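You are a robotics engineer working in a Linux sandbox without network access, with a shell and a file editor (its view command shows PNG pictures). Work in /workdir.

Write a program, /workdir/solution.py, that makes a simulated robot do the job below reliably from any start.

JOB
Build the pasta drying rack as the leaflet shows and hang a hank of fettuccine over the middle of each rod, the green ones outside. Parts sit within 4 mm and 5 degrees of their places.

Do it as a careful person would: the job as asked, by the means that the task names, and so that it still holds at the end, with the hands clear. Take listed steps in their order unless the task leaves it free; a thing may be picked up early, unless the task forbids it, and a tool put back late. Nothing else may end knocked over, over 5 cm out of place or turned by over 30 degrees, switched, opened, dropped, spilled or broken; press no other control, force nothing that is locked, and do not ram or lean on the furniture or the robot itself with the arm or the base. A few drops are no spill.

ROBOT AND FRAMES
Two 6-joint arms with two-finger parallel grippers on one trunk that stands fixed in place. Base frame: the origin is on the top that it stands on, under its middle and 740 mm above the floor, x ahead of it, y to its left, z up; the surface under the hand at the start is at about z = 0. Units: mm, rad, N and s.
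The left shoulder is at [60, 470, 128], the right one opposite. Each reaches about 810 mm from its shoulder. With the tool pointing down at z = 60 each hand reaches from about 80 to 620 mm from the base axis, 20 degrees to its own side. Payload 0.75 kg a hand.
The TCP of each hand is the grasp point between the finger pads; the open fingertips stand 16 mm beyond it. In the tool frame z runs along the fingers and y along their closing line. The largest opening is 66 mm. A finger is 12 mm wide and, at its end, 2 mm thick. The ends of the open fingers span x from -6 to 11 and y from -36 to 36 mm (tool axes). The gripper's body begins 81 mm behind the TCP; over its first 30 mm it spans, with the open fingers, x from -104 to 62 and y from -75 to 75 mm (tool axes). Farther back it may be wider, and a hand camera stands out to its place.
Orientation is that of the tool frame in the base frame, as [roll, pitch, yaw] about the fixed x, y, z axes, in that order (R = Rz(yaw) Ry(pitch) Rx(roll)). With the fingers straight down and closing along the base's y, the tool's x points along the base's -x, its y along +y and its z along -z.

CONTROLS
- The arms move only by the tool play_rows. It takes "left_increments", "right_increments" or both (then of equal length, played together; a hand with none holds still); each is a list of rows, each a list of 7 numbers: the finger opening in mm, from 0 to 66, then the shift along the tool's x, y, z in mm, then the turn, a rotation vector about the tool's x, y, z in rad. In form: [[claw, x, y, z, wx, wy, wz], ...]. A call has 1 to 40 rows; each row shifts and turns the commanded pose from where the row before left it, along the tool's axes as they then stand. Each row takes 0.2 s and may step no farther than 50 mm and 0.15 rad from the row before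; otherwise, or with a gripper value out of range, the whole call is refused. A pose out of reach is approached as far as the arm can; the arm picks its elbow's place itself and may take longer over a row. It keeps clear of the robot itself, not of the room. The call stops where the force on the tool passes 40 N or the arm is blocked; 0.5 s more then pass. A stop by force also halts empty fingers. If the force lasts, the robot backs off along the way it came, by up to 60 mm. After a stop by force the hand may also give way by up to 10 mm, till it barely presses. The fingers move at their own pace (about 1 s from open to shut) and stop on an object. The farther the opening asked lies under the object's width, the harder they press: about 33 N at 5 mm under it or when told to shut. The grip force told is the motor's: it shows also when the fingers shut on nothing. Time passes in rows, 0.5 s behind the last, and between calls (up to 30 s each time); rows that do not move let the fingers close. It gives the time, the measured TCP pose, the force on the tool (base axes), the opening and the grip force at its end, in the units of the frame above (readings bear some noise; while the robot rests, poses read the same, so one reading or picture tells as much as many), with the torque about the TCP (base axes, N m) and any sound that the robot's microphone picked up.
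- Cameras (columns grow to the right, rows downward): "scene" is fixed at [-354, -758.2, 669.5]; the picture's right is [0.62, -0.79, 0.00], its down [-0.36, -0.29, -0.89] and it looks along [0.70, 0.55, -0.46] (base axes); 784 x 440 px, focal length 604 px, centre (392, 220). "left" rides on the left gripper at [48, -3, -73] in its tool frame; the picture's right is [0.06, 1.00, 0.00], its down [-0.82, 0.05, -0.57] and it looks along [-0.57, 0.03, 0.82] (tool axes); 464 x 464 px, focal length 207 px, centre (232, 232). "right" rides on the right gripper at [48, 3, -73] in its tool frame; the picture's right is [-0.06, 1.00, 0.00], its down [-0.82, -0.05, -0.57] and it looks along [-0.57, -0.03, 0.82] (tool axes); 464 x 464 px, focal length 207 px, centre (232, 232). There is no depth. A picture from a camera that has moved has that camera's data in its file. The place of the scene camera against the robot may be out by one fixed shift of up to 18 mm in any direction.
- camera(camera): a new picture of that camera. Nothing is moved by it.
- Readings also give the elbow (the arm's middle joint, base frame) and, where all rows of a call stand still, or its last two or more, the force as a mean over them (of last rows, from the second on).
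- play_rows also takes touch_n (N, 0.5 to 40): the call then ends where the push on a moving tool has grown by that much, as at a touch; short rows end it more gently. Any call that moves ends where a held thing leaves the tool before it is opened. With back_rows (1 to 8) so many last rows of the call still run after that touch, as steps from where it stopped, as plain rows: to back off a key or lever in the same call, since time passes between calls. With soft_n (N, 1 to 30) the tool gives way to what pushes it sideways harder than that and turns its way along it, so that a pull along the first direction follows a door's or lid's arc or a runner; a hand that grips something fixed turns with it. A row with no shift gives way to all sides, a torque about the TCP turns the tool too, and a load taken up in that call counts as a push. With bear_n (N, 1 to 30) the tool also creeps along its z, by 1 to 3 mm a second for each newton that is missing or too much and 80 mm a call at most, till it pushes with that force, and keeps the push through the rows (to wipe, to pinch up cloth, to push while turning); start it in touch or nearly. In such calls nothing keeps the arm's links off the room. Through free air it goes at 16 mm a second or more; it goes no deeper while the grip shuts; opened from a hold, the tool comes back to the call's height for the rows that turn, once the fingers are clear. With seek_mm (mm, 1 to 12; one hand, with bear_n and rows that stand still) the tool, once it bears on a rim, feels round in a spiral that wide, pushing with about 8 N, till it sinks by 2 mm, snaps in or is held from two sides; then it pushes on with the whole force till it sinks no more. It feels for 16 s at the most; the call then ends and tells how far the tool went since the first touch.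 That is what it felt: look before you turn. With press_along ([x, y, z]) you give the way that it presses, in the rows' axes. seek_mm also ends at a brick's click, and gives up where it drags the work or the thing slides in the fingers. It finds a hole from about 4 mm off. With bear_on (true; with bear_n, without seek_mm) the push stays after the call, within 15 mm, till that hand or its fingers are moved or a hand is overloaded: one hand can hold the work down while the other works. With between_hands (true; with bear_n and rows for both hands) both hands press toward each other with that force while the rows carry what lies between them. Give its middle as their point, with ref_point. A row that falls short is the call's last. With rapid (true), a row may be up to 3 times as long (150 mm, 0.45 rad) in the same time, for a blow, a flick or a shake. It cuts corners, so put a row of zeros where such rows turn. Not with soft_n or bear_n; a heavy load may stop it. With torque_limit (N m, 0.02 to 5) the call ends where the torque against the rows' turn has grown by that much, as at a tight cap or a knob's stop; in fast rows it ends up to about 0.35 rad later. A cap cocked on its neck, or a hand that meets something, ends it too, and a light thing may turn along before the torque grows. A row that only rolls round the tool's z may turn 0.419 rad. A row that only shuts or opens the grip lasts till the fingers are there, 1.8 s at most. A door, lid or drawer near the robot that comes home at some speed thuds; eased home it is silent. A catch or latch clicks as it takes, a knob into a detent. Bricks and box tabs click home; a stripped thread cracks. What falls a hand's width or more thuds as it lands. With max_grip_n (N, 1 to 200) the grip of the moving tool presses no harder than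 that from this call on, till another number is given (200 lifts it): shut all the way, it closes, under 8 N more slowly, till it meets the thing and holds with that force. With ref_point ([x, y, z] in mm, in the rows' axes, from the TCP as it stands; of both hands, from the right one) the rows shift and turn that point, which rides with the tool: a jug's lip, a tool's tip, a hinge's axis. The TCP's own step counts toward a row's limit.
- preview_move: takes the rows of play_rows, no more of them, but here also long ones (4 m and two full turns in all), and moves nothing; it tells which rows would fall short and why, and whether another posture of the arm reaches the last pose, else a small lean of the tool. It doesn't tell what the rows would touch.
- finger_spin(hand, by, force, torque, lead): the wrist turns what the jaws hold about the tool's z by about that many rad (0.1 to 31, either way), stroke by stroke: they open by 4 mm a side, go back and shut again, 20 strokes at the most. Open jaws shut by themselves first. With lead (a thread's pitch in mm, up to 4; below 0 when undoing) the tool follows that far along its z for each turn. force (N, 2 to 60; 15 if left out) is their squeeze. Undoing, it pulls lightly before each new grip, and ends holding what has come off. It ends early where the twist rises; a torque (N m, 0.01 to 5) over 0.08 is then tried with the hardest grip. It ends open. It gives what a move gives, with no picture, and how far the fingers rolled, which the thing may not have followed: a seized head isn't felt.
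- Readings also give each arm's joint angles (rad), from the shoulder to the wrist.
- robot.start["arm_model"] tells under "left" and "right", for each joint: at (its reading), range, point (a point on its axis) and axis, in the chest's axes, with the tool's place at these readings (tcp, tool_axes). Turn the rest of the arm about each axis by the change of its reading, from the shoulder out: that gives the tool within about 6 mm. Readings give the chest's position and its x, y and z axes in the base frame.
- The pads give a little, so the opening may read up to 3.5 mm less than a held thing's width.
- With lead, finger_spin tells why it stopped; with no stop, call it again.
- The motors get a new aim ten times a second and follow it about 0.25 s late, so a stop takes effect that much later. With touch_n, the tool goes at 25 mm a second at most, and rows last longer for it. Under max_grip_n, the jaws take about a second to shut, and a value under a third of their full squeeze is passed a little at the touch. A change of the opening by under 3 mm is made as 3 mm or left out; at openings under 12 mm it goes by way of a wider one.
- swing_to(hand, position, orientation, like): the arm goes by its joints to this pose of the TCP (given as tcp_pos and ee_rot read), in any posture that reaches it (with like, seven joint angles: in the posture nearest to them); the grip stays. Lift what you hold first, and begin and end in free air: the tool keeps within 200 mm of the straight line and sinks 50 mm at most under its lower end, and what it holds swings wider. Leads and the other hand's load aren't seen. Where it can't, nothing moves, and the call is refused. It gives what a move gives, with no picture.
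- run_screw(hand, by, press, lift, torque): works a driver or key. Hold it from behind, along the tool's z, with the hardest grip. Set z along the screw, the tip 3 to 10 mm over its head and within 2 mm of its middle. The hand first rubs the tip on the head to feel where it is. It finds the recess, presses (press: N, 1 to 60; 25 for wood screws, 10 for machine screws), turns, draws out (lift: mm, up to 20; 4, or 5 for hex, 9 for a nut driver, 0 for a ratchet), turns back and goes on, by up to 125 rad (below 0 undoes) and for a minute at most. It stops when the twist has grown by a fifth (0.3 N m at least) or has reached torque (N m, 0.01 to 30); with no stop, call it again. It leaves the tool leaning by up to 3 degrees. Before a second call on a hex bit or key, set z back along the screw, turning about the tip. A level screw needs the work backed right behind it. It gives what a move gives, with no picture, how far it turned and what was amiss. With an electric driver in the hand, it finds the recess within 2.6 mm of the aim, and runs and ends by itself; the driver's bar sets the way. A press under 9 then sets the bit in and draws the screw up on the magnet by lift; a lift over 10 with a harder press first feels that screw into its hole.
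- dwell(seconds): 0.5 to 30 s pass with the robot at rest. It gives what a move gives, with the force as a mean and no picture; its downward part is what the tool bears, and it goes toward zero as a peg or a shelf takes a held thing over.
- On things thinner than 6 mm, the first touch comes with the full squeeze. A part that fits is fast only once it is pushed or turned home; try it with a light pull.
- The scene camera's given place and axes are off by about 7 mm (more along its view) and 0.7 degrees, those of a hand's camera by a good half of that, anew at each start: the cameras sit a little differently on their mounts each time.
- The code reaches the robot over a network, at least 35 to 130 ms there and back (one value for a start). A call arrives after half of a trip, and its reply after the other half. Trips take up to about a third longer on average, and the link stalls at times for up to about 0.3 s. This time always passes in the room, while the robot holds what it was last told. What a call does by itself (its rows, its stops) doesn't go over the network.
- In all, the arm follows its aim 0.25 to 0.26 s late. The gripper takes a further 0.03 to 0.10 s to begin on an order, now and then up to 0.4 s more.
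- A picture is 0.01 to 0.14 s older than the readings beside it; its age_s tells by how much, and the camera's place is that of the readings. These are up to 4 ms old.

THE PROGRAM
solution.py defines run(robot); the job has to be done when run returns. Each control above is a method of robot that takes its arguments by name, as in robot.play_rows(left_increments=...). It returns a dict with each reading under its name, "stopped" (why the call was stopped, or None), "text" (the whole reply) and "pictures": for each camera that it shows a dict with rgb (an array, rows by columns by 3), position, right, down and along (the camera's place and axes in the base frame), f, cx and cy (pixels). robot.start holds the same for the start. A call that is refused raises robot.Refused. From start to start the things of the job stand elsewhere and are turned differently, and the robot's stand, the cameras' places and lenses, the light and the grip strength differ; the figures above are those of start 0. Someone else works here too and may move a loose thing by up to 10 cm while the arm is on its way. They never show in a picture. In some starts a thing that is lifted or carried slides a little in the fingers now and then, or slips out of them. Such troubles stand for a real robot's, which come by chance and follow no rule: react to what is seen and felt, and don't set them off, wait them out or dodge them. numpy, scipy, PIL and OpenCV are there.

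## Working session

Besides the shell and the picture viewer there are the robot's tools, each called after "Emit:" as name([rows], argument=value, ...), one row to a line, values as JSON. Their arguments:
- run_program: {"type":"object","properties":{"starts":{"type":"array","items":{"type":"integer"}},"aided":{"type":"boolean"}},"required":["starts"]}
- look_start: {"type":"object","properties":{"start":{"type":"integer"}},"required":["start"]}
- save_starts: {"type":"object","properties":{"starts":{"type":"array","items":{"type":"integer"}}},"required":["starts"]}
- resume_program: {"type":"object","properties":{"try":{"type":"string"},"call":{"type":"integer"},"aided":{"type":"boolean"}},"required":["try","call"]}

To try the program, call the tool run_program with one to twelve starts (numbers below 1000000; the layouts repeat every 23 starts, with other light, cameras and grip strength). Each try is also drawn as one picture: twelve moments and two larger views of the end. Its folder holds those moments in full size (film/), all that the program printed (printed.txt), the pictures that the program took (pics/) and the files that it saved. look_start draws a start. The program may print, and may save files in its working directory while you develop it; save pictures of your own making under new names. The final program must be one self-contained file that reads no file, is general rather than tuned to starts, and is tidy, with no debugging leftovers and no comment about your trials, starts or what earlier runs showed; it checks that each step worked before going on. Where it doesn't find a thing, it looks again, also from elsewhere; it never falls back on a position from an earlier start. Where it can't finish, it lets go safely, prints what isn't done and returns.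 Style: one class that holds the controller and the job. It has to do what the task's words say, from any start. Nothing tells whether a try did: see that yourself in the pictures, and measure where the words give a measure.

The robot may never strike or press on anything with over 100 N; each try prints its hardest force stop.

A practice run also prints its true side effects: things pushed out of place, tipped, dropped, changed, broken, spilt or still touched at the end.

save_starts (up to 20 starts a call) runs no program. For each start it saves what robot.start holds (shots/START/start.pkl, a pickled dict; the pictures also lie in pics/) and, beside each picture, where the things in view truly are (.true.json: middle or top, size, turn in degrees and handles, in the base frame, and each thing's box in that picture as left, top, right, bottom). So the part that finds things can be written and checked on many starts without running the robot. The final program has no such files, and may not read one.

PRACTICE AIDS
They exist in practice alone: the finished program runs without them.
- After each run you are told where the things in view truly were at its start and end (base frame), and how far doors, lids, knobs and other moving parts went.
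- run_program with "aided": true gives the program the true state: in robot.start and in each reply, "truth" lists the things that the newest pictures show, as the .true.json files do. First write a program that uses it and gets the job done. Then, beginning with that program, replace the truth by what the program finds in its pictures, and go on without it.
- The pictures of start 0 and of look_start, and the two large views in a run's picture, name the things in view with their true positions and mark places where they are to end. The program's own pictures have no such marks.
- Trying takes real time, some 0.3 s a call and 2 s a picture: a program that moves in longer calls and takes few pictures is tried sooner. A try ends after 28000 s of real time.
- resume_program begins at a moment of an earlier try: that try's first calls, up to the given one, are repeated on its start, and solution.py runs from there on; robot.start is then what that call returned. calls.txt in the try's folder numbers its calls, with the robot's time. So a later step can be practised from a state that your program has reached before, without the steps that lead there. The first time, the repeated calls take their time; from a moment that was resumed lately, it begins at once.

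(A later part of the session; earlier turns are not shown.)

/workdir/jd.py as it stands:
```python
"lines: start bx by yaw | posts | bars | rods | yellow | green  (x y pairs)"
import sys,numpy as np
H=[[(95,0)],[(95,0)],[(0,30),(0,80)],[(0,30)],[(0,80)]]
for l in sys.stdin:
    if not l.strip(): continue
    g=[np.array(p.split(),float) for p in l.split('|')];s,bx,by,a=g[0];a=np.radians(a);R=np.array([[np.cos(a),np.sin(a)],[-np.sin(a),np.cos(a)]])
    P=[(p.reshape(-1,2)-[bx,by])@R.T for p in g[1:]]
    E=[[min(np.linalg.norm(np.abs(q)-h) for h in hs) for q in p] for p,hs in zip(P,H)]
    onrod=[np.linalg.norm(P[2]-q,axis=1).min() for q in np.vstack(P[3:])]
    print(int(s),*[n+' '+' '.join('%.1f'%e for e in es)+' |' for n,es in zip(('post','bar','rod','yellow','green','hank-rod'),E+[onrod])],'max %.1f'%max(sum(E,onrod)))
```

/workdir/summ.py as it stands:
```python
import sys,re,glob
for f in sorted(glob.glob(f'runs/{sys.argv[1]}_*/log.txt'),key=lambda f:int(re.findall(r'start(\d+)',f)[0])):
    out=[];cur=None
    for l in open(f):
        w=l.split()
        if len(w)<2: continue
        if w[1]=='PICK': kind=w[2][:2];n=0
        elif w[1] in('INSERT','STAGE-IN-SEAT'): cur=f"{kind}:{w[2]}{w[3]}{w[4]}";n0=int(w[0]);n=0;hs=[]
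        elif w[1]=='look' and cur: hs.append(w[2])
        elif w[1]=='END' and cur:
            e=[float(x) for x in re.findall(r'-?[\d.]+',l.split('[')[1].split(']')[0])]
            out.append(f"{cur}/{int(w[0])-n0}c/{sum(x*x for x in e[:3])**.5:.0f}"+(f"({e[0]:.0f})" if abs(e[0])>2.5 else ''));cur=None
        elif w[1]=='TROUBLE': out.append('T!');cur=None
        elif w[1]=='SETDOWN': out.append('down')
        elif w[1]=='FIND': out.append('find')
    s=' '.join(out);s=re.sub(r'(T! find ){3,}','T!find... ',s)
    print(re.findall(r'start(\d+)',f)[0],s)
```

Emit:
run_program(starts=[200,201,202,203,204,205,206,207,208,209,210,211])

```text
start 200: the program ran to its end; ended at 748 s after 492 calls; force stops 0; side effects: none; picture: runs/035_start200/film.png
truly, at the start (base frame, mm): drying rack base middle [394.0, -52.0, 12.0], turned -75.0 degrees; rack post middle [417.0, 265.0, 101.0], turned -90.0 degrees; notched arm middle [327.0, -251.0, 17.0], turned -91.0 degrees; rack post middle [417.0, 170.0, 101.0], turned -90.0 degrees; notched arm middle [326.0, -311.0, 17.0], turned -91.0 degrees; drying rod middle [230.0, 245.0, 22.0], turned -90.0 degrees; spinach fettuccine hank middle [235.0, -398.0, 59.0], turned -91.0 degrees; drying rod middle [273.0, 245.0, 22.0], turned -90.0 degrees; egg fettuccine hank middle [295.0, -398.0, 59.0], turned -91.0 degrees; drying rod middle [316.0, 245.0, 22.0], turned -90.0 degrees; egg fettuccine hank middle [415.0, -400.0, 59.0], turned -91.0 degrees; drying rod middle [359.0, 245.0, 22.0], turned -90.0 degrees; spinach fettuccine hank middle [355.0, -399.0, 59.0], turned -91.0 degrees; pasta tray middle [326.0, -339.0, 12.0], turned -91.0 degrees; rod tray middle [325.0, 245.0, 11.0],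 turned -90.0 degrees; leaflet middle [614.0, -384.0, 133.0], turned -90.0 degrees
truly, at the end (base frame, mm): drying rack base middle [395.0, -51.0, 12.0], turned -75.0 degrees; rack post middle [370.0, 41.0, 101.0], turned -75.0 degrees; notched arm middle [370.0, 41.0, 182.0], turned 105.0 degrees; rack post middle [420.0, -143.0, 101.0], turned -74.0 degrees; notched arm middle [420.0, -143.0, 182.0], turned 106.0 degrees; drying rod middle [472.0, -31.0, 189.0], turned 105.0 degrees; spinach fettuccine hank middle [318.0, -73.0, 143.0], turned 105.0 degrees; drying rod middle [318.0, -72.0, 189.0], turned -75.0 degrees; egg fettuccine hank middle [366.0, -59.0, 143.0], turned -75.0 degrees; drying rod middle [424.0, -44.0, 189.0], turned 105.0 degrees; egg fettuccine hank middle [424.0, -44.0, 143.0], turned -75.0 degrees; drying rod middle [366.0, -59.0, 189.0], turned 105.0 degrees; spinach fettuccine hank middle [472.0, -31.0, 143.0], turned -75.0 degrees; pasta tray middle [326.0, -339.0, 12.0], turned -91.0 degrees; rod tray middle [325.0, 245.0, 11.0], turned -90.0 degrees; leaflet middle [614.0, -384.0, 133.0], turned -90.0 degrees
217 redo
484 adjust green hank
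The rack is built and the pasta hangs on it.

start 201: the program ran to its end; ended at 797 s after 503 calls; force stops 0; side effects: none; picture: runs/035_start201/film.png
truly, at the start (base frame, mm): drying rack base middle [350.0, -48.0, 12.0], turned 125.0 degrees; rack post middle [417.0, 265.0, 101.0], turned -90.0 degrees; notched arm middle [323.0, -250.0, 17.0], turned -91.0 degrees; rack post middle [417.0, 170.0, 101.0], turned -90.0 degrees; notched arm middle [322.0, -310.0, 17.0], turned -91.0 degrees; drying rod middle [230.0, 245.0, 22.0], turned -90.0 degrees; spinach fettuccine hank middle [231.0, -397.0, 59.0], turned -91.0 degrees; drying rod middle [273.0, 245.0, 22.0], turned -90.0 degrees; egg fettuccine hank middle [291.0, -397.0, 59.0], turned -91.0 degrees; drying rod middle [316.0, 245.0, 22.0], turned -90.0 degrees; egg fettuccine hank middle [411.0, -399.0, 59.0], turned -91.0 degrees; drying rod middle [359.0, 245.0, 22.0], turned -90.0 degrees; spinach fettuccine hank middle [351.0, -398.0, 59.0], turned -91.0 degrees; pasta tray middle [322.0, -338.0, 12.0], turned -91.0 degrees; rod tray middle [325.0, 245.0, 11.0], turned -90.0 degrees; leaflet middle [610.0, -391.0, 133.0], turned -91.0 degrees
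truly, at the end (base frame, mm): drying rack base middle [350.0, -48.0, 12.0], turned 125.0 degrees; rack post middle [404.0, -126.0, 101.0], turned -54.0 degrees; notched arm middle [404.0, -125.0, 182.0], turned 126.0 degrees; rack post middle [295.0, 30.0, 101.0], turned -145.0 degrees; notched arm middle [295.0, 30.0, 182.0], turned 125.0 degrees; drying rod middle [415.0, -1.0, 189.0], turned 125.0 degrees; spinach fettuccine hank middle [284.0, -93.0, 143.0], turned 125.0 degrees; drying rod middle [325.0, -65.0, 189.0], turned 125.0 degrees; egg fettuccine hank middle [375.0, -30.0, 143.0], turned -55.0 degrees; drying rod middle [284.0, -94.0, 189.0], turned 125.0 degrees; egg fettuccine hank middle [326.0, -65.0, 143.0], turned -55.0 degrees; drying rod middle [373.0, -28.0, 189.0], turned -55.0 degrees; spinach fettuccine hank middle [415.0, -2.0, 143.0], turned -55.0 degrees; pasta tray middle [322.0, -338.0, 12.0], turned -91.0 degrees; rod tray middle [324.0, 245.0, 11.0], turned -90.0 degrees; leaflet middle [610.0, -391.0, 133.0], turned -91.0 degrees
99 Trouble: the post does not go into its place
326 adjust rod
The rack is built and the pasta hangs on it.

start 202: the program ran to its end; ended at 727 s after 457 calls; force stops 0; side effects: none; picture: runs/035_start202/film.png
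truly, at the start (base frame, mm): drying rack base middle [333.0, -105.0, 12.0], turned 138.0 degrees; rack post middle [417.0, 215.0, 101.0], turned -90.0 degrees; notched arm middle [323.0, -316.0, 17.0], turned -92.0 degrees; rack post middle [417.0, 120.0, 101.0], turned -90.0 degrees; notched arm middle [320.0, -376.0, 17.0], turned -92.0 degrees; drying rod middle [230.0, 195.0, 22.0], turned -90.0 degrees; spinach fettuccine hank middle [228.0, -460.0, 59.0], turned -92.0 degrees; drying rod middle [273.0, 195.0, 22.0], turned -90.0 degrees; egg fettuccine hank middle [287.0, -463.0, 59.0], turned -92.0 degrees; drying rod middle [316.0, 195.0, 22.0], turned -90.0 degrees; egg fettuccine hank middle [407.0, -467.0, 59.0], turned -92.0 degrees; drying rod middle [359.0, 195.0, 22.0], turned -90.0 degrees; spinach fettuccine hank middle [347.0, -465.0, 59.0], turned -92.0 degrees; rod tray middle [325.0, 195.0, 11.0], turned -90.0 degrees; pasta tray middle [319.0, -404.0, 12.0], turned -92.0 degrees; leaflet middle [618.0, -414.0, 133.0], turned -90.0 degrees
truly, at the end (base frame, mm): drying rack base middle [333.0, -106.0, 12.0], turned 138.0 degrees; rack post middle [262.0, -42.0, 101.0], turned -132.0 degrees; notched arm middle [403.0, -170.0, 182.0], turned -42.0 degrees; rack post middle [403.0, -170.0, 101.0], turned 138.0 degrees; notched arm middle [262.0, -42.0, 182.0], turned 139.0 degrees; drying rod middle [314.0, -129.0, 189.0], turned -42.0 degrees; spinach fettuccine hank middle [386.0, -47.0, 143.0], turned -42.0 degrees; drying rod middle [385.0, -46.0, 189.0], turned -42.0 degrees; egg fettuccine hank middle [314.0, -129.0, 143.0], turned -42.0 degrees; drying rod middle [353.0, -83.0, 189.0], turned 138.0 degrees; egg fettuccine hank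 middle [354.0, -84.0, 143.0], turned 138.0 degrees; drying rod middle [278.0, -165.0, 189.0], turned -42.0 degrees; spinach fettuccine hank middle [278.0, -165.0, 143.0], turned 138.0 degrees; pasta tray middle [319.0, -404.0, 12.0], turned -92.0 degrees; rod tray middle [326.0, 195.0, 11.0], turned -90.0 degrees; leaflet middle [618.0, -414.0, 133.0], turned -90.0 degrees
424 adjust green hank
The rack is built and the pasta hangs on it.

start 203: the program ran to its end; ended at 783 s after 492 calls; force stops 0; side effects: none; picture: runs/035_start203/film.png
truly, at the start (base frame, mm): drying rack base middle [370.0, -98.0, 12.0], turned -98.0 degrees; rack post middle [417.0, 215.0, 101.0], turned -90.0 degrees; notched arm middle [325.0, -290.0, 17.0], turned -92.0 degrees; rack post middle [417.0, 120.0, 101.0], turned -90.0 degrees; notched arm middle [323.0, -350.0, 17.0], turned -92.0 degrees; drying rod middle [230.0, 195.0, 22.0], turned -90.0 degrees; spinach fettuccine hank middle [228.0, -434.0, 59.0], turned -92.0 degrees; drying rod middle [273.0, 195.0, 22.0], turned -90.0 degrees; egg fettuccine hank middle [289.0, -437.0, 59.0], turned -92.0 degrees; drying rod middle [316.0, 195.0, 22.0], turned -90.0 degrees; egg fettuccine hank middle [409.0, -442.0, 59.0], turned -92.0 degrees; drying rod middle [359.0, 195.0, 22.0], turned -90.0 degrees; spinach fettuccine hank middle [349.0, -439.0, 59.0], turned -92.0 degrees; rod tray middle [325.0, 195.0, 11.0], turned -90.0 degrees; pasta tray middle [321.0, -378.0, 12.0], turned -92.0 degrees; leaflet middle [615.0, -453.0, 133.0], turned -88.0 degrees
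truly, at the end (base frame, mm): drying rack base middle [370.0, -98.0, 12.0], turned -98.0 degrees; rack post middle [384.0, -4.0, 101.0], turned -98.0 degrees; notched arm middle [384.0, -4.0, 182.0], turned -98.0 degrees; rack post middle [357.0, -192.0, 101.0], turned -98.0 degrees; notched arm middle [357.0, -191.0, 182.0], turned 82.0 degrees; drying rod middle [341.0, -92.0, 189.0], turned -98.0 degrees; spinach fettuccine hank middle [449.0, -109.0, 143.0], turned 82.0 degrees; drying rod middle [291.0, -86.0, 189.0], turned 82.0 degrees; egg fettuccine hank middle [400.0, -102.0, 143.0], turned -98.0 degrees; drying rod middle [400.0, -102.0, 189.0], turned -98.0 degrees; egg fettuccine hank middle [341.0, -93.0, 143.0], turned -98.0 degrees; drying rod middle [449.0, -108.0, 189.0], turned 82.0 degrees; spinach fettuccine hank middle [291.0, -86.0, 143.0], turned -98.0 degrees; pasta tray middle [321.0, -378.0, 12.0], turned -92.0 degrees; rod tray middle [325.0, 195.0, 11.0], turned -90.0 degrees; leaflet middle [615.0, -453.0, 133.0], turned -88.0 degrees
315 adjust rod
The rack is built and the pasta hangs on it.

start 204: the program ran to its end; ended at 783 s after 527 calls; force stops 0; side effects: none; picture: runs/035_start204/film.png
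truly, at the start (base frame, mm): drying rack base middle [293.0, -132.0, 12.0], turned 17.0 degrees; rack post middle [417.0, 165.0, 101.0], turned -90.0 degrees; notched arm middle [339.0, -337.0, 17.0], turned -94.0 degrees; rack post middle [417.0, 70.0, 101.0], turned -90.0 degrees; notched arm middle [335.0, -397.0, 17.0], turned -94.0 degrees; drying rod middle [230.0, 145.0, 22.0], turned -90.0 degrees; spinach fettuccine hank middle [238.0, -478.0, 59.0], turned -94.0 degrees; drying rod middle [273.0, 145.0, 22.0], turned -90.0 degrees; egg fettuccine hank middle [298.0, -483.0, 59.0], turned -94.0 degrees; drying rod middle [316.0, 145.0, 22.0], turned -90.0 degrees; egg fettuccine hank middle [418.0, -492.0, 59.0], turned -94.0 degrees; drying rod middle [359.0, 145.0, 22.0], turned -90.0 degrees; spinach fettuccine hank middle [358.0, -487.0, 59.0], turned -94.0 degrees; pasta tray middle [332.0, -425.0, 12.0], turned -94.0 degrees; rod tray middle [325.0, 145.0, 11.0], turned -90.0 degrees; leaflet middle [613.0, -468.0, 133.0], turned -89.0 degrees
truly, at the end (base frame, mm): drying rack base middle [293.0, -132.0, 12.0], turned 17.0 degrees; rack post middle [384.0, -105.0, 101.0], turned -74.0 degrees; notched arm middle [202.0, -159.0, 182.0], turned 17.0 degrees; rack post middle [202.0, -159.0, 101.0], turned -73.0 degrees; notched arm middle [384.0, -105.0, 182.0], turned 16.0 degrees; drying rod middle [300.0, -162.0, 189.0], turned -163.0 degrees; spinach fettuccine hank middle [270.0, -56.0, 143.0], turned 17.0 degrees; drying rod middle [284.0, -104.0, 189.0], turned -163.0 degrees; egg fettuccine hank middle [284.0, -104.0, 143.0], turned -163.0 degrees; drying rod middle [314.0, -209.0, 189.0], turned -163.0 degrees; egg fettuccine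 hank middle [301.0, -161.0, 143.0], turned 17.0 degrees; drying rod middle [269.0, -56.0, 189.0], turned 17.0 degrees; spinach fettuccine hank middle [316.0, -208.0, 143.0], turned 17.0 degrees; pasta tray middle [333.0, -425.0, 12.0], turned -94.0 degrees; leaflet middle [613.0, -468.0, 133.0], turned -89.0 degrees; rod tray middle [325.0, 145.0, 11.0], turned -90.0 degrees
265 adjust rod
291 adjust rod
470 adjust yellow hank
496 adjust yellow hank
The rack is built and the pasta hangs on it.

start 205: the program ran to its end; ended at 647 s after 412 calls; force stops 0; side effects: none; picture: runs/035_start205/film.png
truly, at the start (base frame, mm): drying rack base middle [309.0, -86.0, 12.0], turned -1.0 degrees; rack post middle [420.0, 270.0, 101.0], turned -91.0 degrees; notched arm middle [334.0, -229.0, 17.0], turned -94.0 degrees; rack post middle [418.0, 175.0, 101.0], turned -91.0 degrees; notched arm middle [329.0, -289.0, 17.0], turned -94.0 degrees; drying rod middle [233.0, 254.0, 22.0], turned -91.0 degrees; spinach fettuccine hank middle [233.0, -370.0, 59.0], turned -94.0 degrees; drying rod middle [276.0, 253.0, 22.0], turned -91.0 degrees; egg fettuccine hank middle [293.0, -375.0, 59.0], turned -94.0 degrees; drying rod middle [319.0, 252.0, 22.0], turned -91.0 degrees; egg fettuccine hank middle [412.0, -384.0, 59.0], turned -94.0 degrees; drying rod middle [362.0, 251.0, 22.0], turned -91.0 degrees; spinach fettuccine hank middle [352.0, -379.0, 59.0], turned -94.0 degrees; pasta tray middle [327.0, -317.0, 12.0], turned -94.0 degrees; leaflet middle [610.0, -380.0, 133.0], turned -90.0 degrees; rod tray middle [328.0, 252.0, 11.0], turned -91.0 degrees
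truly, at the end (base frame, mm): drying rack base middle [309.0, -87.0, 12.0], turned -1.0 degrees; rack post middle [404.0, -89.0, 101.0], turned -91.0 degrees; notched arm middle [214.0, -85.0, 182.0], turned -1.0 degrees; rack post middle [214.0, -85.0, 101.0], turned -91.0 degrees; notched arm middle [404.0, -89.0, 182.0], turned -1.0 degrees; drying rod middle [308.0, -118.0, 189.0], turned 179.0 degrees; spinach fettuccine hank middle [306.0, -167.0, 143.0], turned 179.0 degrees; drying rod middle [309.0, -58.0, 189.0], turned -1.0 degrees; egg fettuccine hank middle [310.0, -118.0, 143.0], turned 179.0 degrees; drying rod middle [312.0, -8.0, 189.0], turned 179.0 degrees; egg fettuccine hank middle [307.0, -58.0, 143.0], turned -1.0 degrees; drying rod middle [308.0, -167.0, 189.0], turned -1.0 degrees; spinach fettuccine hank middle [310.0, -8.0, 143.0], turned 179.0 degrees; pasta tray middle [327.0, -317.0, 12.0], turned -94.0 degrees; rod tray middle [327.0, 252.0, 11.0], turned -91.0 degrees; leaflet middle [610.0, -380.0, 133.0], turned -90.0 degrees
The rack is built and the pasta hangs on it.

start 206: the program ran to its end; ended at 691 s after 431 calls; force stops 0; side effects: none; picture: runs/035_start206/film.png
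truly, at the start (base frame, mm): drying rack base middle [249.0, -69.0, 12.0], turned -13.0 degrees; rack post middle [429.0, 271.0, 101.0], turned -88.0 degrees; notched arm middle [336.0, -261.0, 17.0], turned -95.0 degrees; rack post middle [433.0, 176.0, 101.0], turned -88.0 degrees; notched arm middle [331.0, -321.0, 17.0], turned -95.0 degrees; drying rod middle [243.0, 244.0, 22.0], turned -88.0 degrees; spinach fettuccine hank middle [233.0, -400.0, 59.0], turned -95.0 degrees; drying rod middle [286.0, 245.0, 22.0], turned -88.0 degrees; egg fettuccine hank middle [293.0, -405.0, 59.0], turned -95.0 degrees; drying rod middle [329.0, 247.0, 22.0], turned -88.0 degrees; egg fettuccine hank middle [412.0, -416.0, 59.0], turned -95.0 degrees; drying rod middle [372.0, 249.0, 22.0], turned -88.0 degrees; spinach fettuccine hank middle [353.0, -411.0, 59.0], turned -95.0 degrees; rod tray middle [338.0, 248.0, 11.0], turned -88.0 degrees; pasta tray middle [328.0, -348.0, 12.0], turned -95.0 degrees
truly, at the end (base frame, mm): drying rack base middle [249.0, -69.0, 12.0], turned -13.0 degrees; rack post middle [342.0, -91.0, 101.0], turned -103.0 degrees; notched arm middle [157.0, -49.0, 182.0], turned -13.0 degrees; rack post middle [157.0, -49.0, 101.0], turned -103.0 degrees; notched arm middle [342.0, -91.0, 182.0], turned -13.0 degrees; drying rod middle [267.0, 9.0, 189.0], turned 167.0 degrees; spinach fettuccine hank middle [266.0, 9.0, 143.0], turned 167.0 degrees; drying rod middle [233.0, -148.0, 189.0], turned 167.0 degrees; egg fettuccine hank middle [255.0, -40.0, 143.0], turned -13.0 degrees; drying rod middle [256.0, -41.0, 189.0], turned -13.0 degrees; egg fettuccine hank middle [242.0, -98.0, 143.0], turned -13.0 degrees; drying rod middle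 [241.0, -98.0, 189.0], turned -13.0 degrees; spinach fettuccine hank middle [232.0, -148.0, 143.0], turned 167.0 degrees; pasta tray middle [328.0, -348.0, 12.0], turned -95.0 degrees; rod tray middle [337.0, 248.0, 11.0], turned -88.0 degrees; leaflet middle [612.0, -373.0, 133.0], turned -91.0 degrees
254 adjust rod
The rack is built and the pasta hangs on it.

start 207: the program ran to its end; ended at 680 s after 410 calls; force stops 0; side effects: none; picture: runs/035_start207/film.png
truly, at the start (base frame, mm): drying rack base middle [363.0, -72.0, 12.0], turned 164.0 degrees; rack post middle [425.0, 217.0, 101.0], turned -91.0 degrees; notched arm middle [333.0, -289.0, 17.0], turned -95.0 degrees; rack post middle [424.0, 122.0, 101.0], turned -91.0 degrees; notched arm middle [327.0, -349.0, 17.0], turned -95.0 degrees; drying rod middle [238.0, 199.0, 22.0], turned -91.0 degrees; spinach fettuccine hank middle [230.0, -428.0, 59.0], turned -95.0 degrees; drying rod middle [281.0, 198.0, 22.0], turned -91.0 degrees; egg fettuccine hank middle [289.0, -434.0, 59.0], turned -95.0 degrees; drying rod middle [324.0, 198.0, 22.0], turned -91.0 degrees; egg fettuccine hank middle [409.0, -445.0, 59.0], turned -95.0 degrees; drying rod middle [367.0, 197.0, 22.0], turned -91.0 degrees; spinach fettuccine hank middle [349.0, -439.0, 59.0], turned -95.0 degrees; rod tray middle [333.0, 198.0, 11.0], turned -91.0 degrees; pasta tray middle [325.0, -377.0, 12.0], turned -95.0 degrees; leaflet middle [616.0, -461.0, 133.0], turned -89.0 degrees
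truly, at the end (base frame, mm): drying rack base middle [364.0, -72.0, 12.0], turned 164.0 degrees; rack post middle [272.0, -46.0, 101.0], turned -106.0 degrees; notched arm middle [273.0, -46.0, 182.0], turned -16.0 degrees; rack post middle [455.0, -97.0, 101.0], turned 164.0 degrees; notched arm middle [455.0, -97.0, 182.0], turned -16.0 degrees; drying rod middle [355.0, -101.0, 189.0], turned 164.0 degrees; spinach fettuccine hank middle [385.0, 6.0, 143.0], turned -16.0 degrees; drying rod middle [386.0, 6.0, 189.0], turned 164.0 degrees; egg fettuccine hank middle [373.0, -43.0, 143.0], turned 164.0 degrees; drying rod middle [372.0, -43.0, 189.0], turned 164.0 degrees; egg fettuccine hank middle [356.0, -101.0, 143.0], turned 164.0 degrees; drying rod middle [341.0, -148.0, 189.0], turned 164.0 degrees; spinach fettuccine hank middle [342.0, -148.0, 143.0], turned 164.0 degrees; pasta tray middle [325.0, -377.0, 12.0], turned -95.0 degrees; leaflet middle [616.0, -461.0, 133.0], turned -89.0 degrees; rod tray middle [333.0, 198.0, 11.0], turned -91.0 degrees
The rack is built and the pasta hangs on it.

start 208: the program ran to its end; ended at 704 s after 426 calls; force stops 0; side effects: none; picture: runs/035_start208/film.png
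truly, at the start (base frame, mm): drying rack base middle [291.0, -3.0, 12.0], turned 173.0 degrees; rack post middle [417.0, 265.0, 101.0], turned -90.0 degrees; notched arm middle [323.0, -228.0, 17.0], turned -88.0 degrees; rack post middle [417.0, 170.0, 101.0], turned -90.0 degrees; notched arm middle [325.0, -288.0, 17.0], turned -88.0 degrees; drying rod middle [212.0, 241.0, 20.0], turned -101.0 degrees; spinach fettuccine hank middle [238.0, -379.0, 59.0], turned -88.0 degrees; drying rod middle [273.0, 245.0, 22.0], turned -90.0 degrees; egg fettuccine hank middle [298.0, -377.0, 59.0], turned -88.0 degrees; drying rod middle [316.0, 245.0, 22.0], turned -90.0 degrees; egg fettuccine hank middle [418.0, -373.0, 59.0], turned -88.0 degrees; drying rod middle [359.0, 245.0, 22.0], turned -90.0 degrees; spinach fettuccine hank middle [358.0, -375.0, 59.0], turned -88.0 degrees; rod tray middle [325.0, 245.0, 11.0], turned -90.0 degrees; pasta tray middle [326.0, -316.0, 12.0], turned -88.0 degrees; leaflet middle [612.0, -410.0, 133.0], turned -92.0 degrees
truly, at the end (base frame, mm): drying rack base middle [291.0, -3.0, 12.0], turned 173.0 degrees; rack post middle [385.0, -15.0, 101.0], turned -97.0 degrees; notched arm middle [196.0, 10.0, 182.0], turned 173.0 degrees; rack post middle [197.0, 10.0, 101.0], turned -97.0 degrees; notched arm middle [385.0, -15.0, 182.0], turned -7.0 degrees; drying rod middle [294.0, 27.0, 189.0], turned -7.0 degrees; spinach fettuccine hank middle [280.0, -82.0, 143.0], turned -7.0 degrees; drying rod middle [303.0, 77.0, 189.0], turned 173.0 degrees; egg fettuccine hank middle [288.0, -33.0, 143.0], turned 173.0 degrees; drying rod middle [288.0, -33.0, 189.0], turned 173.0 degrees; egg fettuccine hank middle [294.0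, 27.0, 143.0], turned 173.0 degrees; drying rod middle [280.0, -82.0, 189.0], turned -7.0 degrees; spinach fettuccine hank middle [302.0, 77.0, 143.0], turned -7.0 degrees; pasta tray middle [326.0, -316.0, 12.0], turned -88.0 degrees; rod tray middle [330.0, 245.0, 11.0], turned -90.0 degrees; leaflet middle [612.0, -410.0, 133.0], turned -92.0 degrees
35 find rod
The rack is built and the pasta hangs on it.

start 209: the program ran to its end; ended at 753 s after 488 calls; force stops 0; side effects: none; picture: runs/035_start209/film.png
truly, at the start (base frame, mm): drying rack base middle [395.0, -65.0, 12.0], turned -86.0 degrees; rack post middle [417.0, 265.0, 101.0], turned -90.0 degrees; notched arm middle [325.0, -247.0, 17.0], turned -90.0 degrees; rack post middle [417.0, 170.0, 101.0], turned -90.0 degrees; notched arm middle [325.0, -307.0, 17.0], turned -90.0 degrees; drying rod middle [230.0, 245.0, 22.0], turned -90.0 degrees; spinach fettuccine hank middle [235.0, -395.0, 59.0], turned -90.0 degrees; drying rod middle [273.0, 245.0, 22.0], turned -90.0 degrees; egg fettuccine hank middle [295.0, -395.0, 59.0], turned -90.0 degrees; drying rod middle [316.0, 245.0, 22.0], turned -90.0 degrees; egg fettuccine hank middle [415.0, -395.0, 59.0], turned -90.0 degrees; drying rod middle [359.0, 245.0, 22.0], turned -90.0 degrees; spinach fettuccine hank middle [355.0, -395.0, 59.0], turned -90.0 degrees; pasta tray middle [325.0, -335.0, 12.0], turned -90.0 degrees; leaflet middle [610.0, -380.0, 133.0], turned -90.0 degrees; rod tray middle [325.0, 245.0, 11.0], turned -90.0 degrees
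truly, at the end (base frame, mm): drying rack base middle [395.0, -65.0, 12.0], turned -86.0 degrees; rack post middle [401.0, -159.0, 101.0], turned -86.0 degrees; notched arm middle [401.0, -159.0, 182.0], turned 94.0 degrees; rack post middle [389.0, 30.0, 101.0], turned -86.0 degrees; notched arm middle [389.0, 30.0, 182.0], turned 93.0 degrees; drying rod middle [366.0, -66.0, 189.0], turned 94.0 degrees; spinach fettuccine hank middle [315.0, -68.0, 143.0], turned 94.0 degrees; drying rod middle [426.0, -64.0, 189.0], turned 94.0 degrees; egg fettuccine hank middle [426.0, -64.0, 143.0], turned -86.0 degrees; drying rod middle [315.0, -68.0, 189.0], turned 94.0 degrees; egg fettuccine hank middle [365.0, -64.0, 143.0], turned -86.0 degrees; drying rod middle [475.0, -60.0, 189.0], turned 94.0 degrees; spinach fettuccine hank middle [475.0, -60.0, 143.0], turned -86.0 degrees; pasta tray middle [325.0, -335.0, 12.0], turned -90.0 degrees; rod tray middle [325.0, 245.0, 11.0], turned -90.0 degrees; leaflet middle [610.0, -380.0, 133.0], turned -90.0 degrees
458 adjust rod
The rack is built and the pasta hangs on it.

start 210: the program ran to its end; ended at 766 s after 467 calls; force stops 0; side effects: none; picture: runs/035_start210/film.png
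truly, at the start (base frame, mm): drying rack base middle [290.0, -84.0, 12.0], turned 155.0 degrees; rack post middle [417.0, 215.0, 101.0], turned -90.0 degrees; notched arm middle [326.0, -297.0, 17.0], turned -92.0 degrees; rack post middle [417.0, 120.0, 101.0], turned -90.0 degrees; notched arm middle [324.0, -357.0, 17.0], turned -92.0 degrees; drying rod middle [230.0, 195.0, 22.0], turned -90.0 degrees; spinach fettuccine hank middle [231.0, -442.0, 59.0], turned -93.0 degrees; drying rod middle [273.0, 195.0, 22.0], turned -90.0 degrees; egg fettuccine hank middle [291.0, -444.0, 59.0], turned -92.0 degrees; drying rod middle [316.0, 195.0, 22.0], turned -90.0 degrees; egg fettuccine hank middle [411.0, -448.0, 59.0], turned -92.0 degrees; drying rod middle [359.0, 195.0, 22.0], turned -90.0 degrees; spinach fettuccine hank middle [351.0, -446.0, 59.0], turned -92.0 degrees; pasta tray middle [323.0, -385.0, 12.0], turned -92.0 degrees; rod tray middle [325.0, 195.0, 11.0], turned -90.0 degrees; leaflet middle [610.0, -430.0, 133.0], turned -90.0 degrees
truly, at the end (base frame, mm): drying rack base middle [290.0, -84.0, 12.0], turned 155.0 degrees; rack post middle [204.0, -44.0, 101.0], turned -115.0 degrees; notched arm middle [376.0, -123.0, 182.0], turned -25.0 degrees; rack post middle [376.0, -124.0, 101.0], turned 155.0 degrees; notched arm middle [204.0, -44.0, 182.0], turned 155.0 degrees; drying rod middle [304.0, -57.0, 189.0], turned -25.0 degrees; spinach fettuccine hank middle [323.0, -11.0, 143.0], turned -25.0 degrees; drying rod middle [278.0, -112.0, 189.0], turned -25.0 degrees; egg fettuccine hank middle [278.0, -112.0, 143.0], turned 155.0 degrees; drying rod middle [324.0, -11.0, 189.0], turned 155.0 degrees; egg fettuccine hank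 middle [303.0, -56.0, 143.0], turned 155.0 degrees; drying rod middle [257.0, -157.0, 189.0], turned 155.0 degrees; spinach fettuccine hank middle [256.0, -156.0, 143.0], turned -25.0 degrees; pasta tray middle [323.0, -385.0, 12.0], turned -92.0 degrees; leaflet middle [610.0, -430.0, 133.0], turned -90.0 degrees; rod tray middle [325.0, 195.0, 11.0], turned -90.0 degrees
190 adjust rod
361 adjust yellow hank
The rack is built and the pasta hangs on it.

start 211: the program ran to its end; ended at 841 s after 535 calls; force stops 0; side effects: none; picture: runs/035_start211/film.png
truly, at the start (base frame, mm): drying rack base middle [253.0, -48.0, 12.0], turned 75.0 degrees; rack post middle [417.0, 265.0, 101.0], turned -90.0 degrees; notched arm middle [325.0, -247.0, 17.0], turned -90.0 degrees; rack post middle [417.0, 170.0, 101.0], turned -90.0 degrees; notched arm middle [325.0, -307.0, 17.0], turned -90.0 degrees; drying rod middle [230.0, 245.0, 22.0], turned -90.0 degrees; spinach fettuccine hank middle [235.0, -395.0, 59.0], turned -90.0 degrees; drying rod middle [273.0, 245.0, 22.0], turned -90.0 degrees; egg fettuccine hank middle [295.0, -395.0, 59.0], turned -90.0 degrees; drying rod middle [316.0, 245.0, 22.0], turned -90.0 degrees; egg fettuccine hank middle [495.0, -415.0, 38.0], turned 90.0 degrees; drying rod middle [359.0, 245.0, 22.0], turned -90.0 degrees; spinach fettuccine hank middle [355.0, -395.0, 59.0], turned -90.0 degrees; pasta tray middle [325.0, -335.0, 12.0], turned -90.0 degrees; rod tray middle [325.0, 245.0, 11.0], turned -90.0 degrees; leaflet middle [611.0, -333.0, 133.0], turned -88.0 degrees
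truly, at the end (base frame, mm): drying rack base middle [253.0, -48.0, 12.0], turned 75.0 degrees; rack post middle [229.0, -140.0, 101.0], turned -105.0 degrees; notched arm middle [229.0, -140.0, 182.0], turned 75.0 degrees; rack post middle [277.0, 44.0, 101.0], turned -105.0 degrees; notched arm middle [277.0, 44.0, 182.0], turned 76.0 degrees; drying rod middle [281.0, -57.0, 189.0], turned 75.0 degrees; spinach fettuccine hank middle [331.0, -67.0, 143.0], turned 75.0 degrees; drying rod middle [224.0, -42.0, 189.0], turned 75.0 degrees; egg fettuccine hank middle [224.0, -42.0, 143.0], turned 75.0 degrees; drying rod middle [176.0, -28.0, 189.0], turned 75.0 degrees; egg fettuccine hank middle [281.0, -57.0, 143.0], turned -105.0 degrees; drying rod middle [331.0, -68.0, 189.0], turned 75.0 degrees; spinach fettuccine hank middle [176.0, -29.0, 143.0], turned -105.0 degrees; pasta tray middle [325.0, -335.0, 12.0], turned -90.0 degrees; rod tray middle [325.0, 245.0, 11.0], turned -90.0 degrees; leaflet middle [614.0, -334.0, 133.0], turned -88.0 degrees
33 find yellow hank
292 setdown yellow hank
373 adjust yellow hank
400 adjust rod
429 adjust rod
The rack is built and the pasta hangs on it.
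```

```bash
cd /workdir && python3 jd.py <<'E'
200 395 -51 -75|370 41 420 -143|370 41 420 -143|472 -31 318 -72 424 -44 366 -59|366 -59 424 -44|318 -73 472 -31
201 350 -48 125|404 -126 295 30|404 -125 295 30|415 -1 325 -65 284 -94 373 -28|375 -30 326 -65|284 -93 415 -2
202 333 -106 138|262 -42 403 -170|403 -170 262 -42|314 -129 385 -46 353 -83 278 -165|314 -129 354 -84|386 -47 278 -165
203 370 -98 -98|384 -4 357 -192|384 -4 357 -191|341 -92 291 -86 400 -102 449 -108|400 -102 341 -93|449 -109 291 -86
204 293 -132 17|384 -105 202 -159|202 -159 384 -105|300 -162 284 -104 314 -209 269 -56|284 -104 301 -161|270 -56 316 -208
205 309 -87 -1|404 -89 214 -85|214 -85 404 -89|308 -118 309 -58 312 -8 308 -167|310 -118 307 -58|306 -167 310 -8
206 249 -69 -13|342 -91 157 -49|157 -49 342 -91|267 9 233 -148 256 -41 241 -98|255 -40 242 -98|266 9 232 -148
207 364 -72 164|272 -46 455 -97|273 -46 455 -97|355 -101 386 6 372 -43 341 -148|373 -43 356 -101|385 6 342 -148
208 291 -3 173|385 -15 197 10|196 10 385 -15|294 27 303 77 288 -33 280 -82|288 -33 294 27|280 -82 302 77
209 395 -65 -86|401 -159 389 30|401 -159 389 30|366 -66 426 -64 315 -68 475 -60|426 -64 365 -64|315 -68 475 -60
210 290 -84 155|204 -44 376 -124|376 -123 204 -44|304 -57 278 -112 324 -11 257 -157|278 -112 303 -56|323 -11 256 -156
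211 253 -48 75|229 -140 277 44|229 -140 277 44|281 -57 224 -42 176 -28 331 -68|224 -42 281 -57|331 -67 176 -29
E
python3 summ.py 035; awk '$1>=58 && $1<=112' runs/035_start201/log.txt | cut -c1-170
```

```text
200 post 0.5 0.5 | bar 0.5 0.5 | rod 0.8 0.4 0.8 0.2 | yellow 0.2 0.8 | green 1.3 0.8 | hank-rod 0.0 0.0 1.0 0.0 | max 1.3
201 post 0.5 0.5 | bar 1.0 0.5 | rod 1.2 0.5 0.5 3.2 | yellow 0.9 0.6 | green 1.0 0.5 | hank-rod 2.8 1.0 1.0 1.0 | max 3.2
202 post 0.6 0.7 | bar 0.7 0.6 | rod 1.3 1.6 0.7 1.5 | yellow 1.3 1.0 | green 0.7 1.5 | hank-rod 0.0 1.4 1.4 0.0 | max 1.6
203 post 0.8 0.2 | bar 0.8 1.1 | rod 2.0 0.9 0.3 1.2 | yellow 0.3 1.1 | green 0.3 0.9 | hank-rod 0.0 1.0 1.0 0.0 | max 2.0
204 post 0.8 0.8 | bar 0.8 0.8 | rod 2.2 0.7 2.4 0.8 | yellow 0.7 0.8 | green 0.6 0.6 | hank-rod 0.0 1.4 1.0 2.2 | max 2.4
205 post 0.3 0.3 | bar 0.3 0.3 | rod 1.1 1.1 1.9 0.4 | yellow 1.8 2.7 | green 1.6 1.1 | hank-rod 2.0 2.0 2.0 2.0 | max 2.7
206 post 0.8 1.5 | bar 1.5 0.8 | rod 0.1 2.3 1.3 1.3 | yellow 0.8 0.3 | green 1.0 1.4 | hank-rod 1.4 1.0 1.0 1.0 | max 2.3
207 post 0.7 1.2 | bar 0.4 1.2 | rod 0.7 1.1 0.3 1.3 | yellow 0.7 0.3 | green 1.5 0.9 | hank-rod 1.0 1.0 1.0 1.0 | max 1.5
208 post 0.5 1.5 | bar 1.6 0.5 | rod 0.7 2.3 0.7 1.3 | yellow 0.7 0.7 | green 1.3 1.4 | hank-rod 0.0 0.0 0.0 1.0 | max 2.3
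209 post 1.0 0.7 | bar 1.0 0.7 | rod 1.4 1.5 2.6 0.6 | yellow 1.5 3.1 | green 2.6 0.6 | hank-rod 0.0 2.2 0.0 0.0 | max 3.1
210 post 0.2 0.2 | bar 1.2 0.2 | rod 1.3 1.1 0.5 0.9 | yellow 1.1 0.9 | green 0.9 0.5 | hank-rod 0.0 1.4 1.0 1.4 | max 1.4
211 post 0.6 0.6 | bar 0.6 0.6 | rod 1.6 1.8 0.8 1.0 | yellow 1.8 1.6 | green 1.9 1.7 | hank-rod 0.0 0.0 1.0 1.0 | max 1.9
200 po:rw22l76/20c/1 po:lw22l30/20c/0 ba:rw24l30f/19c/1 ba:rw47l30/19c/1 ro:lw12l33/48c/5 ro:rw12l30/15c/0 ro:lw12l32/18c/1 ro:lw12l30/17c/2 ro:lw12l45f/33c/1 ye:rw22l14/25c/1 ye:rw22l28/26c/0 gr:rw22l46/25c/1 gr:rw22l16/27c/1
201 T! po:lw22l46/21c/0 po:lw22l45/20c/1 ba:rw47l31/19c/1 ba:rw24l15/18c/1 ro:lw12l61/15c/1 ro:lw12l31/18c/1 ro:lw12l29/15c/1 ro:lw12l29/27c/1 ye:rw22l15/24c/1 ye:rw22l29/24c/1 gr:rw50l32f/27c/1 gr:rw22l16/28c/0
202 po:rw22l60/20c/1 po:lw22l45/21c/1 ba:rw47l30/19c/1 ba:rw24l0/18c/1 ro:lw12l53/36c/1 ro:lw12l62/19c/2 ro:lw12l61/15c/2 ro:lw12l48f/16c/1 ye:rw22l13/24c/1 ye:rw22l2/25c/1 gr:rw22l3f/24c/1 gr:rw22l9/25c/2
203 po:rw22l61/29c/1 po:lw22l46/20c/1 ba:rw47l30/18c/1 ba:rw47l15/19c/1 ro:lw12l61/35c/1 ro:lw12l33f/16c/1 ro:lw12l47f/16c/1 ro:lw12l46f/32c/2 ye:rw22l29/26c/1 ye:rw22l29/24c/1 gr:rw22l15/27c/2 gr:rw22l15/25c/1
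204 po:rw22l44/20c/1 po:rw22l60/20c/1 ba:rw47l16/20c/1 ba:rw47l1/19c/1 ro:lw12l30/18c/2 ro:rw12l31/15c/1 ro:rw12l30/16c/1 ro:lw12l30/17c/2 ye:rw22l16/27c/1 ye:rw22l16/25c/3(3) gr:rw22l14/26c/1 gr:rw22l15/26c/0
205 po:lw22l45/22c/1 po:lw22l75/30c/1 ba:rw47l30/13c/1 ba:rw47l0/18c/0 ro:lw12l60/15c/1 ro:lw12l30/16c/1 ro:lw12l30/18c/3(3) ro:lw12l33f/16c/1 ye:rw22l17/25c/2 ye:rw22l13/26c/1 gr:rw22l14/24c/1 gr:rw22l1/26c/1
206 po:lw22l45/20c/1 po:lw22l75/22c/1 ba:rw47l16/18c/1 ba:rw47l30/14c/1 ro:lw12l45f/16c/1 ro:lw12l15/15c/1 ro:lw12l30f/16c/2 ro:lw12l15/16c/1 ye:rw22l1f/26c/1 ye:rw22l2f/25c/1 gr:rw22l2f/26c/1 gr:rw22l1f/26c/1
207 po:rw22l61/21c/1 po:lw22l45/21c/1 ba:rw47l30/18c/1 ba:rw24l1/19c/1 ro:lw12l60/16c/1 ro:lw12l45/16c/1 ro:lw12l30/16c/1 ro:lw12l33f/17c/1 ye:rw22l29/24c/1 ye:rw22l14/24c/0 gr:rw22l3f/25c/2 gr:rw22l18/26c/1
208 find po:lw22l45/21c/1 po:lw22l30/21c/1 ba:rw24l15/20c/1 ba:rw47l30/19c/1 ro:lw12l30/20c/1 ro:lw12l15/17c/1 ro:lw12l30/17c/3(-3) ro:lw12l15f/17c/1 ye:rw22l19/25c/1 ye:rw22l13/25c/1 gr:rw50l31f/25c/1 gr:rw22l16/25c/1
209 po:lw22l61/31c/1 po:lw22l46/20c/1 ba:rw47l30/19c/1 ba:rw47l15/19c/1 ro:lw12l61/37c/2 ro:lw12l32/33c/2 ro:lw12l41f/16c/1 ro:lw12l47f/18c/1 ye:rw22l31/27c/2 ye:rw22l30/24c/2 gr:rw22l29/24c/2 gr:rw22l14/27c/2
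210 po:rw22l45/21c/0 po:lw22l45/21c/1 ba:rw47l16/21c/1 ba:rw47l16/18c/1 ro:lw12l60/17c/3 ro:lw12l30/15c/1 ro:lw12l34/16c/1 ro:lw12l21/15c/1 ye:rw22l15/26c/1 ye:rw22l1/26c/2 gr:rw22l1/24c/6 gr:rw22l9f/25c/1
211 find po:lw22l45/29c/1 po:lw22l46/20c/0 ba:rw47l30/18c/1 ba:rw47l15/18c/1 ro:lw12l33/19c/1 ro:lw12l21/16c/1 ro:lw12l15/16c/1 ro:lw12l21f/16c/2 down ye:rw22l15/24c/1 ye:rw22l15/27c/2 gr:rw22l17/24c/1 gr:rw22l21/26c/2
58   look r ba90/156 le100/17 ro75/34 ro67/26 ro75/18 ro68/20 po*76/139 po80/29
59   at [-2.1 -2.9 24.9] miss [ 0.6 -0.2 -2.1] F [  8. -18.  -2.]
60   at [-2.1 -1.  20. ] miss [0.2 1.2 3.2] F [ 0. -2.  4.]
61   at [ 3.9 -0.  15.6] miss [ 0.4 -3.5 -0.7] F [  9. -18.  -3.]
62   at [ 0.8  5.  21.6] miss [-2.4  1.9  8.6] F [-6. 14.  1.]
63   at [-2.2  4.6 20.6] miss [-3.2  3.5  9.6] F [-7. 14.  3.]
64   at [-2.4 -1.6 30.4] miss [ 0.2  1.  -1.5] F [  8. -17.  -2.]
65   look l ba85/48 le100/49 pa97/35 ba86/114 ba93/48 po*98/140 gr88/19 ye85/16
66   look r ba92/157 le100/17 ro79/35 ro71/25 ro69/19 ro77/20 po*82/139 po78/28
67   at [-1.5 -1.5 24.7] miss [ 1.2  1.1 -2.1] F [  4. -10.   1.]
68   at [-3.1 -1.6 27.5] miss [-0.7  0.8  1.5] F [-6. 10. -3.]
69   at [-3.  -2.7 19.6] miss [-0.7 -0.5  2.5] F [-1.  1.  4.]
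70   at [ 2.4 -0.2 15.1] miss [-1.  -3.7 -1.3] F [  8. -16.  -4.]
71   at [ 2.8  0.3 17.2] miss [-0.2 -2.7  4.1] F [-7. 14.  1.]
72   at [-0.1  0.4 17.6] miss [-1.1 -0.6  6.6] F [-8. 15. -0.]
73   at [-1.4  2.7 30.1] miss [ 1.2  0.  -1.8] F [  8. -16.  -1.]
74   look l ba81/52 le100/44 pa99/31 ba85/143 ba92/62 po*93/141 gr93/17 ye76/13
75   look r ba94/159 le100/17 ro80/35 ro70/25 ro73/19 ro72/20 po*93/127 po83/28
76   at [-2.1  0.6 24.3] miss [ 0.6 -2.1 -2.5] F [ 4. -9.  1.]
77   at [-0.9  2.  24.3] miss [ 1.7 -0.6 -1.5] F [-3.  6. -3.]
78   at [-2.3  3.1 26.4] miss [0.1 0.8 1.4] F [-4. 10. -1.]
79   at [-3.8  4.2 20.6] miss [-1.6  2.   3.4] F [-1. -3.  3.]
80   at [ 1.9 -1.  17.5] miss [-1.8  2.6  1.2] F [  8. -16.  -2.]
81   at [ 1.4 -1.  18.6] miss [-1.6  2.   5.5] F [-8. 14. -1.]
82   at [-1.4 -0.5 18.6] miss [-2.4  0.5  7.6] F [-7. 14.  1.]
83   at [-3.2 -1.9 30.4] miss [-0.6  0.8 -1.6] F [  8. -16.  -1.]
84   look l ba92/49 le100/50 pa97/36 ba84/117 ba90/46 po*96/139 gr89/19 ye92/16
85   look r ba91/158 le100/17 ro75/35 ro66/25 ro85/18 ro68/20 po*81/142 po87/28
86   at [-2.8 -2.1 27.8] miss [-0.4  0.3  0.8] F [  7. -16.  -1.]
87   at [-3.6 -1.9 20.4] miss [-1.4  0.2  3.3] F [-1.  3.  4.]
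88   at [ 2.1 -0.4 14.8] miss [-1.3 -3.8 -1.7] F [  8. -17.  -3.]
89   at [ 0.6  1.  19.6] miss [-2.5 -2.1  6.4] F [-6. 14.  1.]
90   at [-1.1  1.1 19.1] miss [-2.1  0.   8.1] F [-6. 15.  1.]
91   at [ 2.1 -3.6 33.7] miss [-0.2 -1.2  1.6] F [-8. 16. -3.]
92   look l ba96/49 le97/47 pa89/37 ba86/101 ba91/52 po*89/140 gr82/22
93   look r ba94/160 le100/17 ro75/36 ro73/25 ro85/18 ro81/20 po*89/146 po78/28
94   at [ 4.6 -2.5 24.6] miss [ 1.9  0.2 -2.6] F [ 1. -3.  2.]
95   at [ 2.  -1.7 28.4] miss [-0.2  0.5  2.5] F [-8. 17. -4.]
96   at [ 1.2 -1.1 17.5] miss [-1.2  1.4  0.8] F [ 10. -21.   1.]
97   at [-5.7 -0.3 21.8] miss [-1.7 -4.4  5.6] F [-8. 17. -0.]
98   at [-6.   0.2 20.7] miss [-2.9 -2.9  7.7] F [  9. -18.   4.]
99   at [-5.   0.1 19.6] miss [-4.  -0.9  8.6] F [  8. -16.   2.]
99 TROUBLE the post does not go into its place
102 INSERT l w22 l46 c0.5+0.0 at [ 406. -133.  101.] swing [0. 0.]
105   look l ba95/36 le100/57 pa97/42 ba94/150 ba91/104 po*99/140 gr93/41 ye83/47 ye73/33
107   look r ba95/128 le100/38 ro100/13 pa83/50 ba77/59 po*91/25
108   at [ 1.9  2.6 33. ] miss [-0.5  0.3  1.1] F [-7. 12. -2.]
109   look l ba83/46 le100/45 pa96/42 ba91/147 ba83/54 po*99/139 gr88/32 ye85/21 ye73/23
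110   look r ba97/122 le100/38 ro93/14 pa79/50 ba77/57 po*94/29
111   at [ 3.5  1.9 24. ] miss [ 0.8 -0.9 -3. ] F [ 12. -22.  -0.]
112   at [ 1.2  1.7 20.6] miss [-1.  -0.5  3.7] F [-2.  5. -2.]
```

```bash
cd /workdir && for s in 201 204 205 209 208 210; do echo $s; grep -E "INSPECT|ADJUST" runs/035_start$s/log.txt | python3 -c "
import sys,re
for l in sys.stdin:
    w=l.split();v=[re.findall(r'-?[\d.]+',x) for x in re.findall(r'\[(.*?)\]',l)]
    print(' ',w[0],w[1][:3],' '.join('(%s %s)'%(x[0],x[1]) for x in v))
"; done
```

```text
201
  156 INS (-0.3 0.1) (-0.2 -0.6)
  214 INS (0.4 -0.6) (0.5 -0.8)
  326 ADJ (-2.4 -0.1)
  347 INS (0.9 -0.6) (2.1 -0.7) (-0. -0.4) (-0.3 -0.2)
  352 INS (1. -0.1) (2.1 -0.1) (-0.3 0.) (-0.1 0.1)
  422 INS (0.6 0.1) (1.8 -0.1) (-0.4 -0.2) (-0.3 0.) (-1. 0.1) (-0.7 0.5)
  499 INS (1.1 -0.3) (1.9 -0.2) (-0.4 -0.) (0.8 0.) (-0.9 0.7) (-0.6 0.8) (-0.8 1.7) (0.6 0.5)
204
  100 INS (-0.6 -0.2) (-0.6 -0.4)
  160 INS (0.3 0.1) (-0.2 -0.4)
  265 ADJ (2.5 0.5)
  286 INS (0.6 -0.3) (0. -0.4) (1.9 -0.5) (2.7 0.)
  291 ADJ (2.6 0.5)
  312 INS (0.6 0.3) (0.4 -6.3) (1.2 0.) (0.7 0.1)
  317 INS (0.7 -1.) (0.4 -1.7) (1.7 0.2) (1.4 0.)
  391 INS (2.2 -0.2)
  395 INS (1.2 0.4) (0.1 0.5) (1.6 0.5) (0.9 0.) (2.1 -0.) (1.6 0.2)
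  470 ADJ (2.8 0.)
  491 INS (1.3 0.1) (0.3 0.4) (1.6 0.5) (0.4 0.7) (0.4 -0.4) (1.4 0.3) (0.2 0.1) (-0.3 -0.4)
  496 ADJ (1.6 0.5)
  518 INS (1. 0.1) (-1. 0.6) (2. 0.3) (-0.9 0.2) (1.3 0.4) (-0.9 -0.7) (-0.3 -0.2) (0.7 -0.6)
  523 INS (0.2 0.) (0.1 0.7) (2.2 0.4) (-0.2 -0.1) (0.6 0.6) (-0.7 -0.4) (-0.1 0.3) (0.5 -0.3)
205
  106 INS (-0. 0.2) (-0.2 -0.)
  158 INS (-0.2 -0.4) (-0.2 -0.2)
  236 INS (-1.2 0.2)
  265 INS (-1.6 0.1) (0.9 0.6) (0.6 0.6) (0. -0.3)
  337 INS (-0.9 -0.) (1.1 0.7) (0.4 0.8) (0.1 -0.) (1.5 -0.3) (-1.6 0.8)
  408 INS (-1. 0.5) (1.1 0.9) (0.1 0.7) (-0.3 -0.) (1.5 0.5) (-2.1 0.6) (0.5 0.7) (0.9 0.5)
209
  106 INS (0. -0.1) (-0.2 0.6)
  166 INS (-0.4 0.5) (-0.1 0.4)
  309 INS (-1.5 -0.9) (1.6 -0.6) (1.3 0.5) (0.6 0.3)
  349 INS (-1.3 0.)
  386 INS (-1.3 -0.9) (1.8 -0.8) (1.5 0.) (0.4 -0.3) (-0.8 0.2) (0.6 0.1)
  458 ADJ (2.7 -1.3)
  479 INS (-1.3 -0.1) (-3.3 1.) (0.9 0.2) (0.7 0.9) (0.8 -0.1) (1.4 0.4) (-0.4 -0.3) (0.2 -0.2)
  484 INS (-1.1 -0.2) (0.2 0.7) (1.1 0.1) (1.1 0.6) (-1.8 -0.5) (1.3 0.1) (-0.6 -0.5) (-0. -0.3)
208
  108 INS (-0.2 -0.1) (0.1 0.)
  168 INS (-0.1 -0.6) (0.1 -0.4)
  250 INS (-0.5 0.)
  280 INS (-1.4 -0.3) (1.2 0.4) (-1.2 0.3) (0.9 0.3)
  351 INS (-1.5 -0.2) (1.2 0.4) (-1.4 0.5) (0.2 0.5) (-0.2 0.4) (-0.7 -0.)
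  422 INS (-1.5 -1.5) (0.7 0.7) (-1.6 0.4) (0.4 -0.) (0.3 0.8) (-0.4 0.3) (0.3 2.1) (-0.6 0.4)
210
  100 INS (0.5 0.) (0.4 -0.2)
  160 INS (0.3 -0.2) (-0.1 -0.4)
  190 ADJ (-2.1 -0.8)
  213 INS (-0.9 0.3)
  288 INS (-0.2 0.2) (-1.4 -0.3) (-1.6 0.7) (-0.9 0.4)
  361 ADJ (1.9 0.5)
  382 INS (-0.2 -0.5)
  387 INS (-1.1 -0.2) (-1.8 -0.4) (-1.7 0.5) (-1. 0.3) (0.5 0.6) (-0.4 0.1)
  425 INS (0.2 1.1)
  463 INS (-0.2 0.2) (-1.5 0.1) (-1.7 0.8) (-0.7 0.6) (0.7 -0.3) (-0.4 -0.) (0.9 -0.) (0.5 0.2)
```

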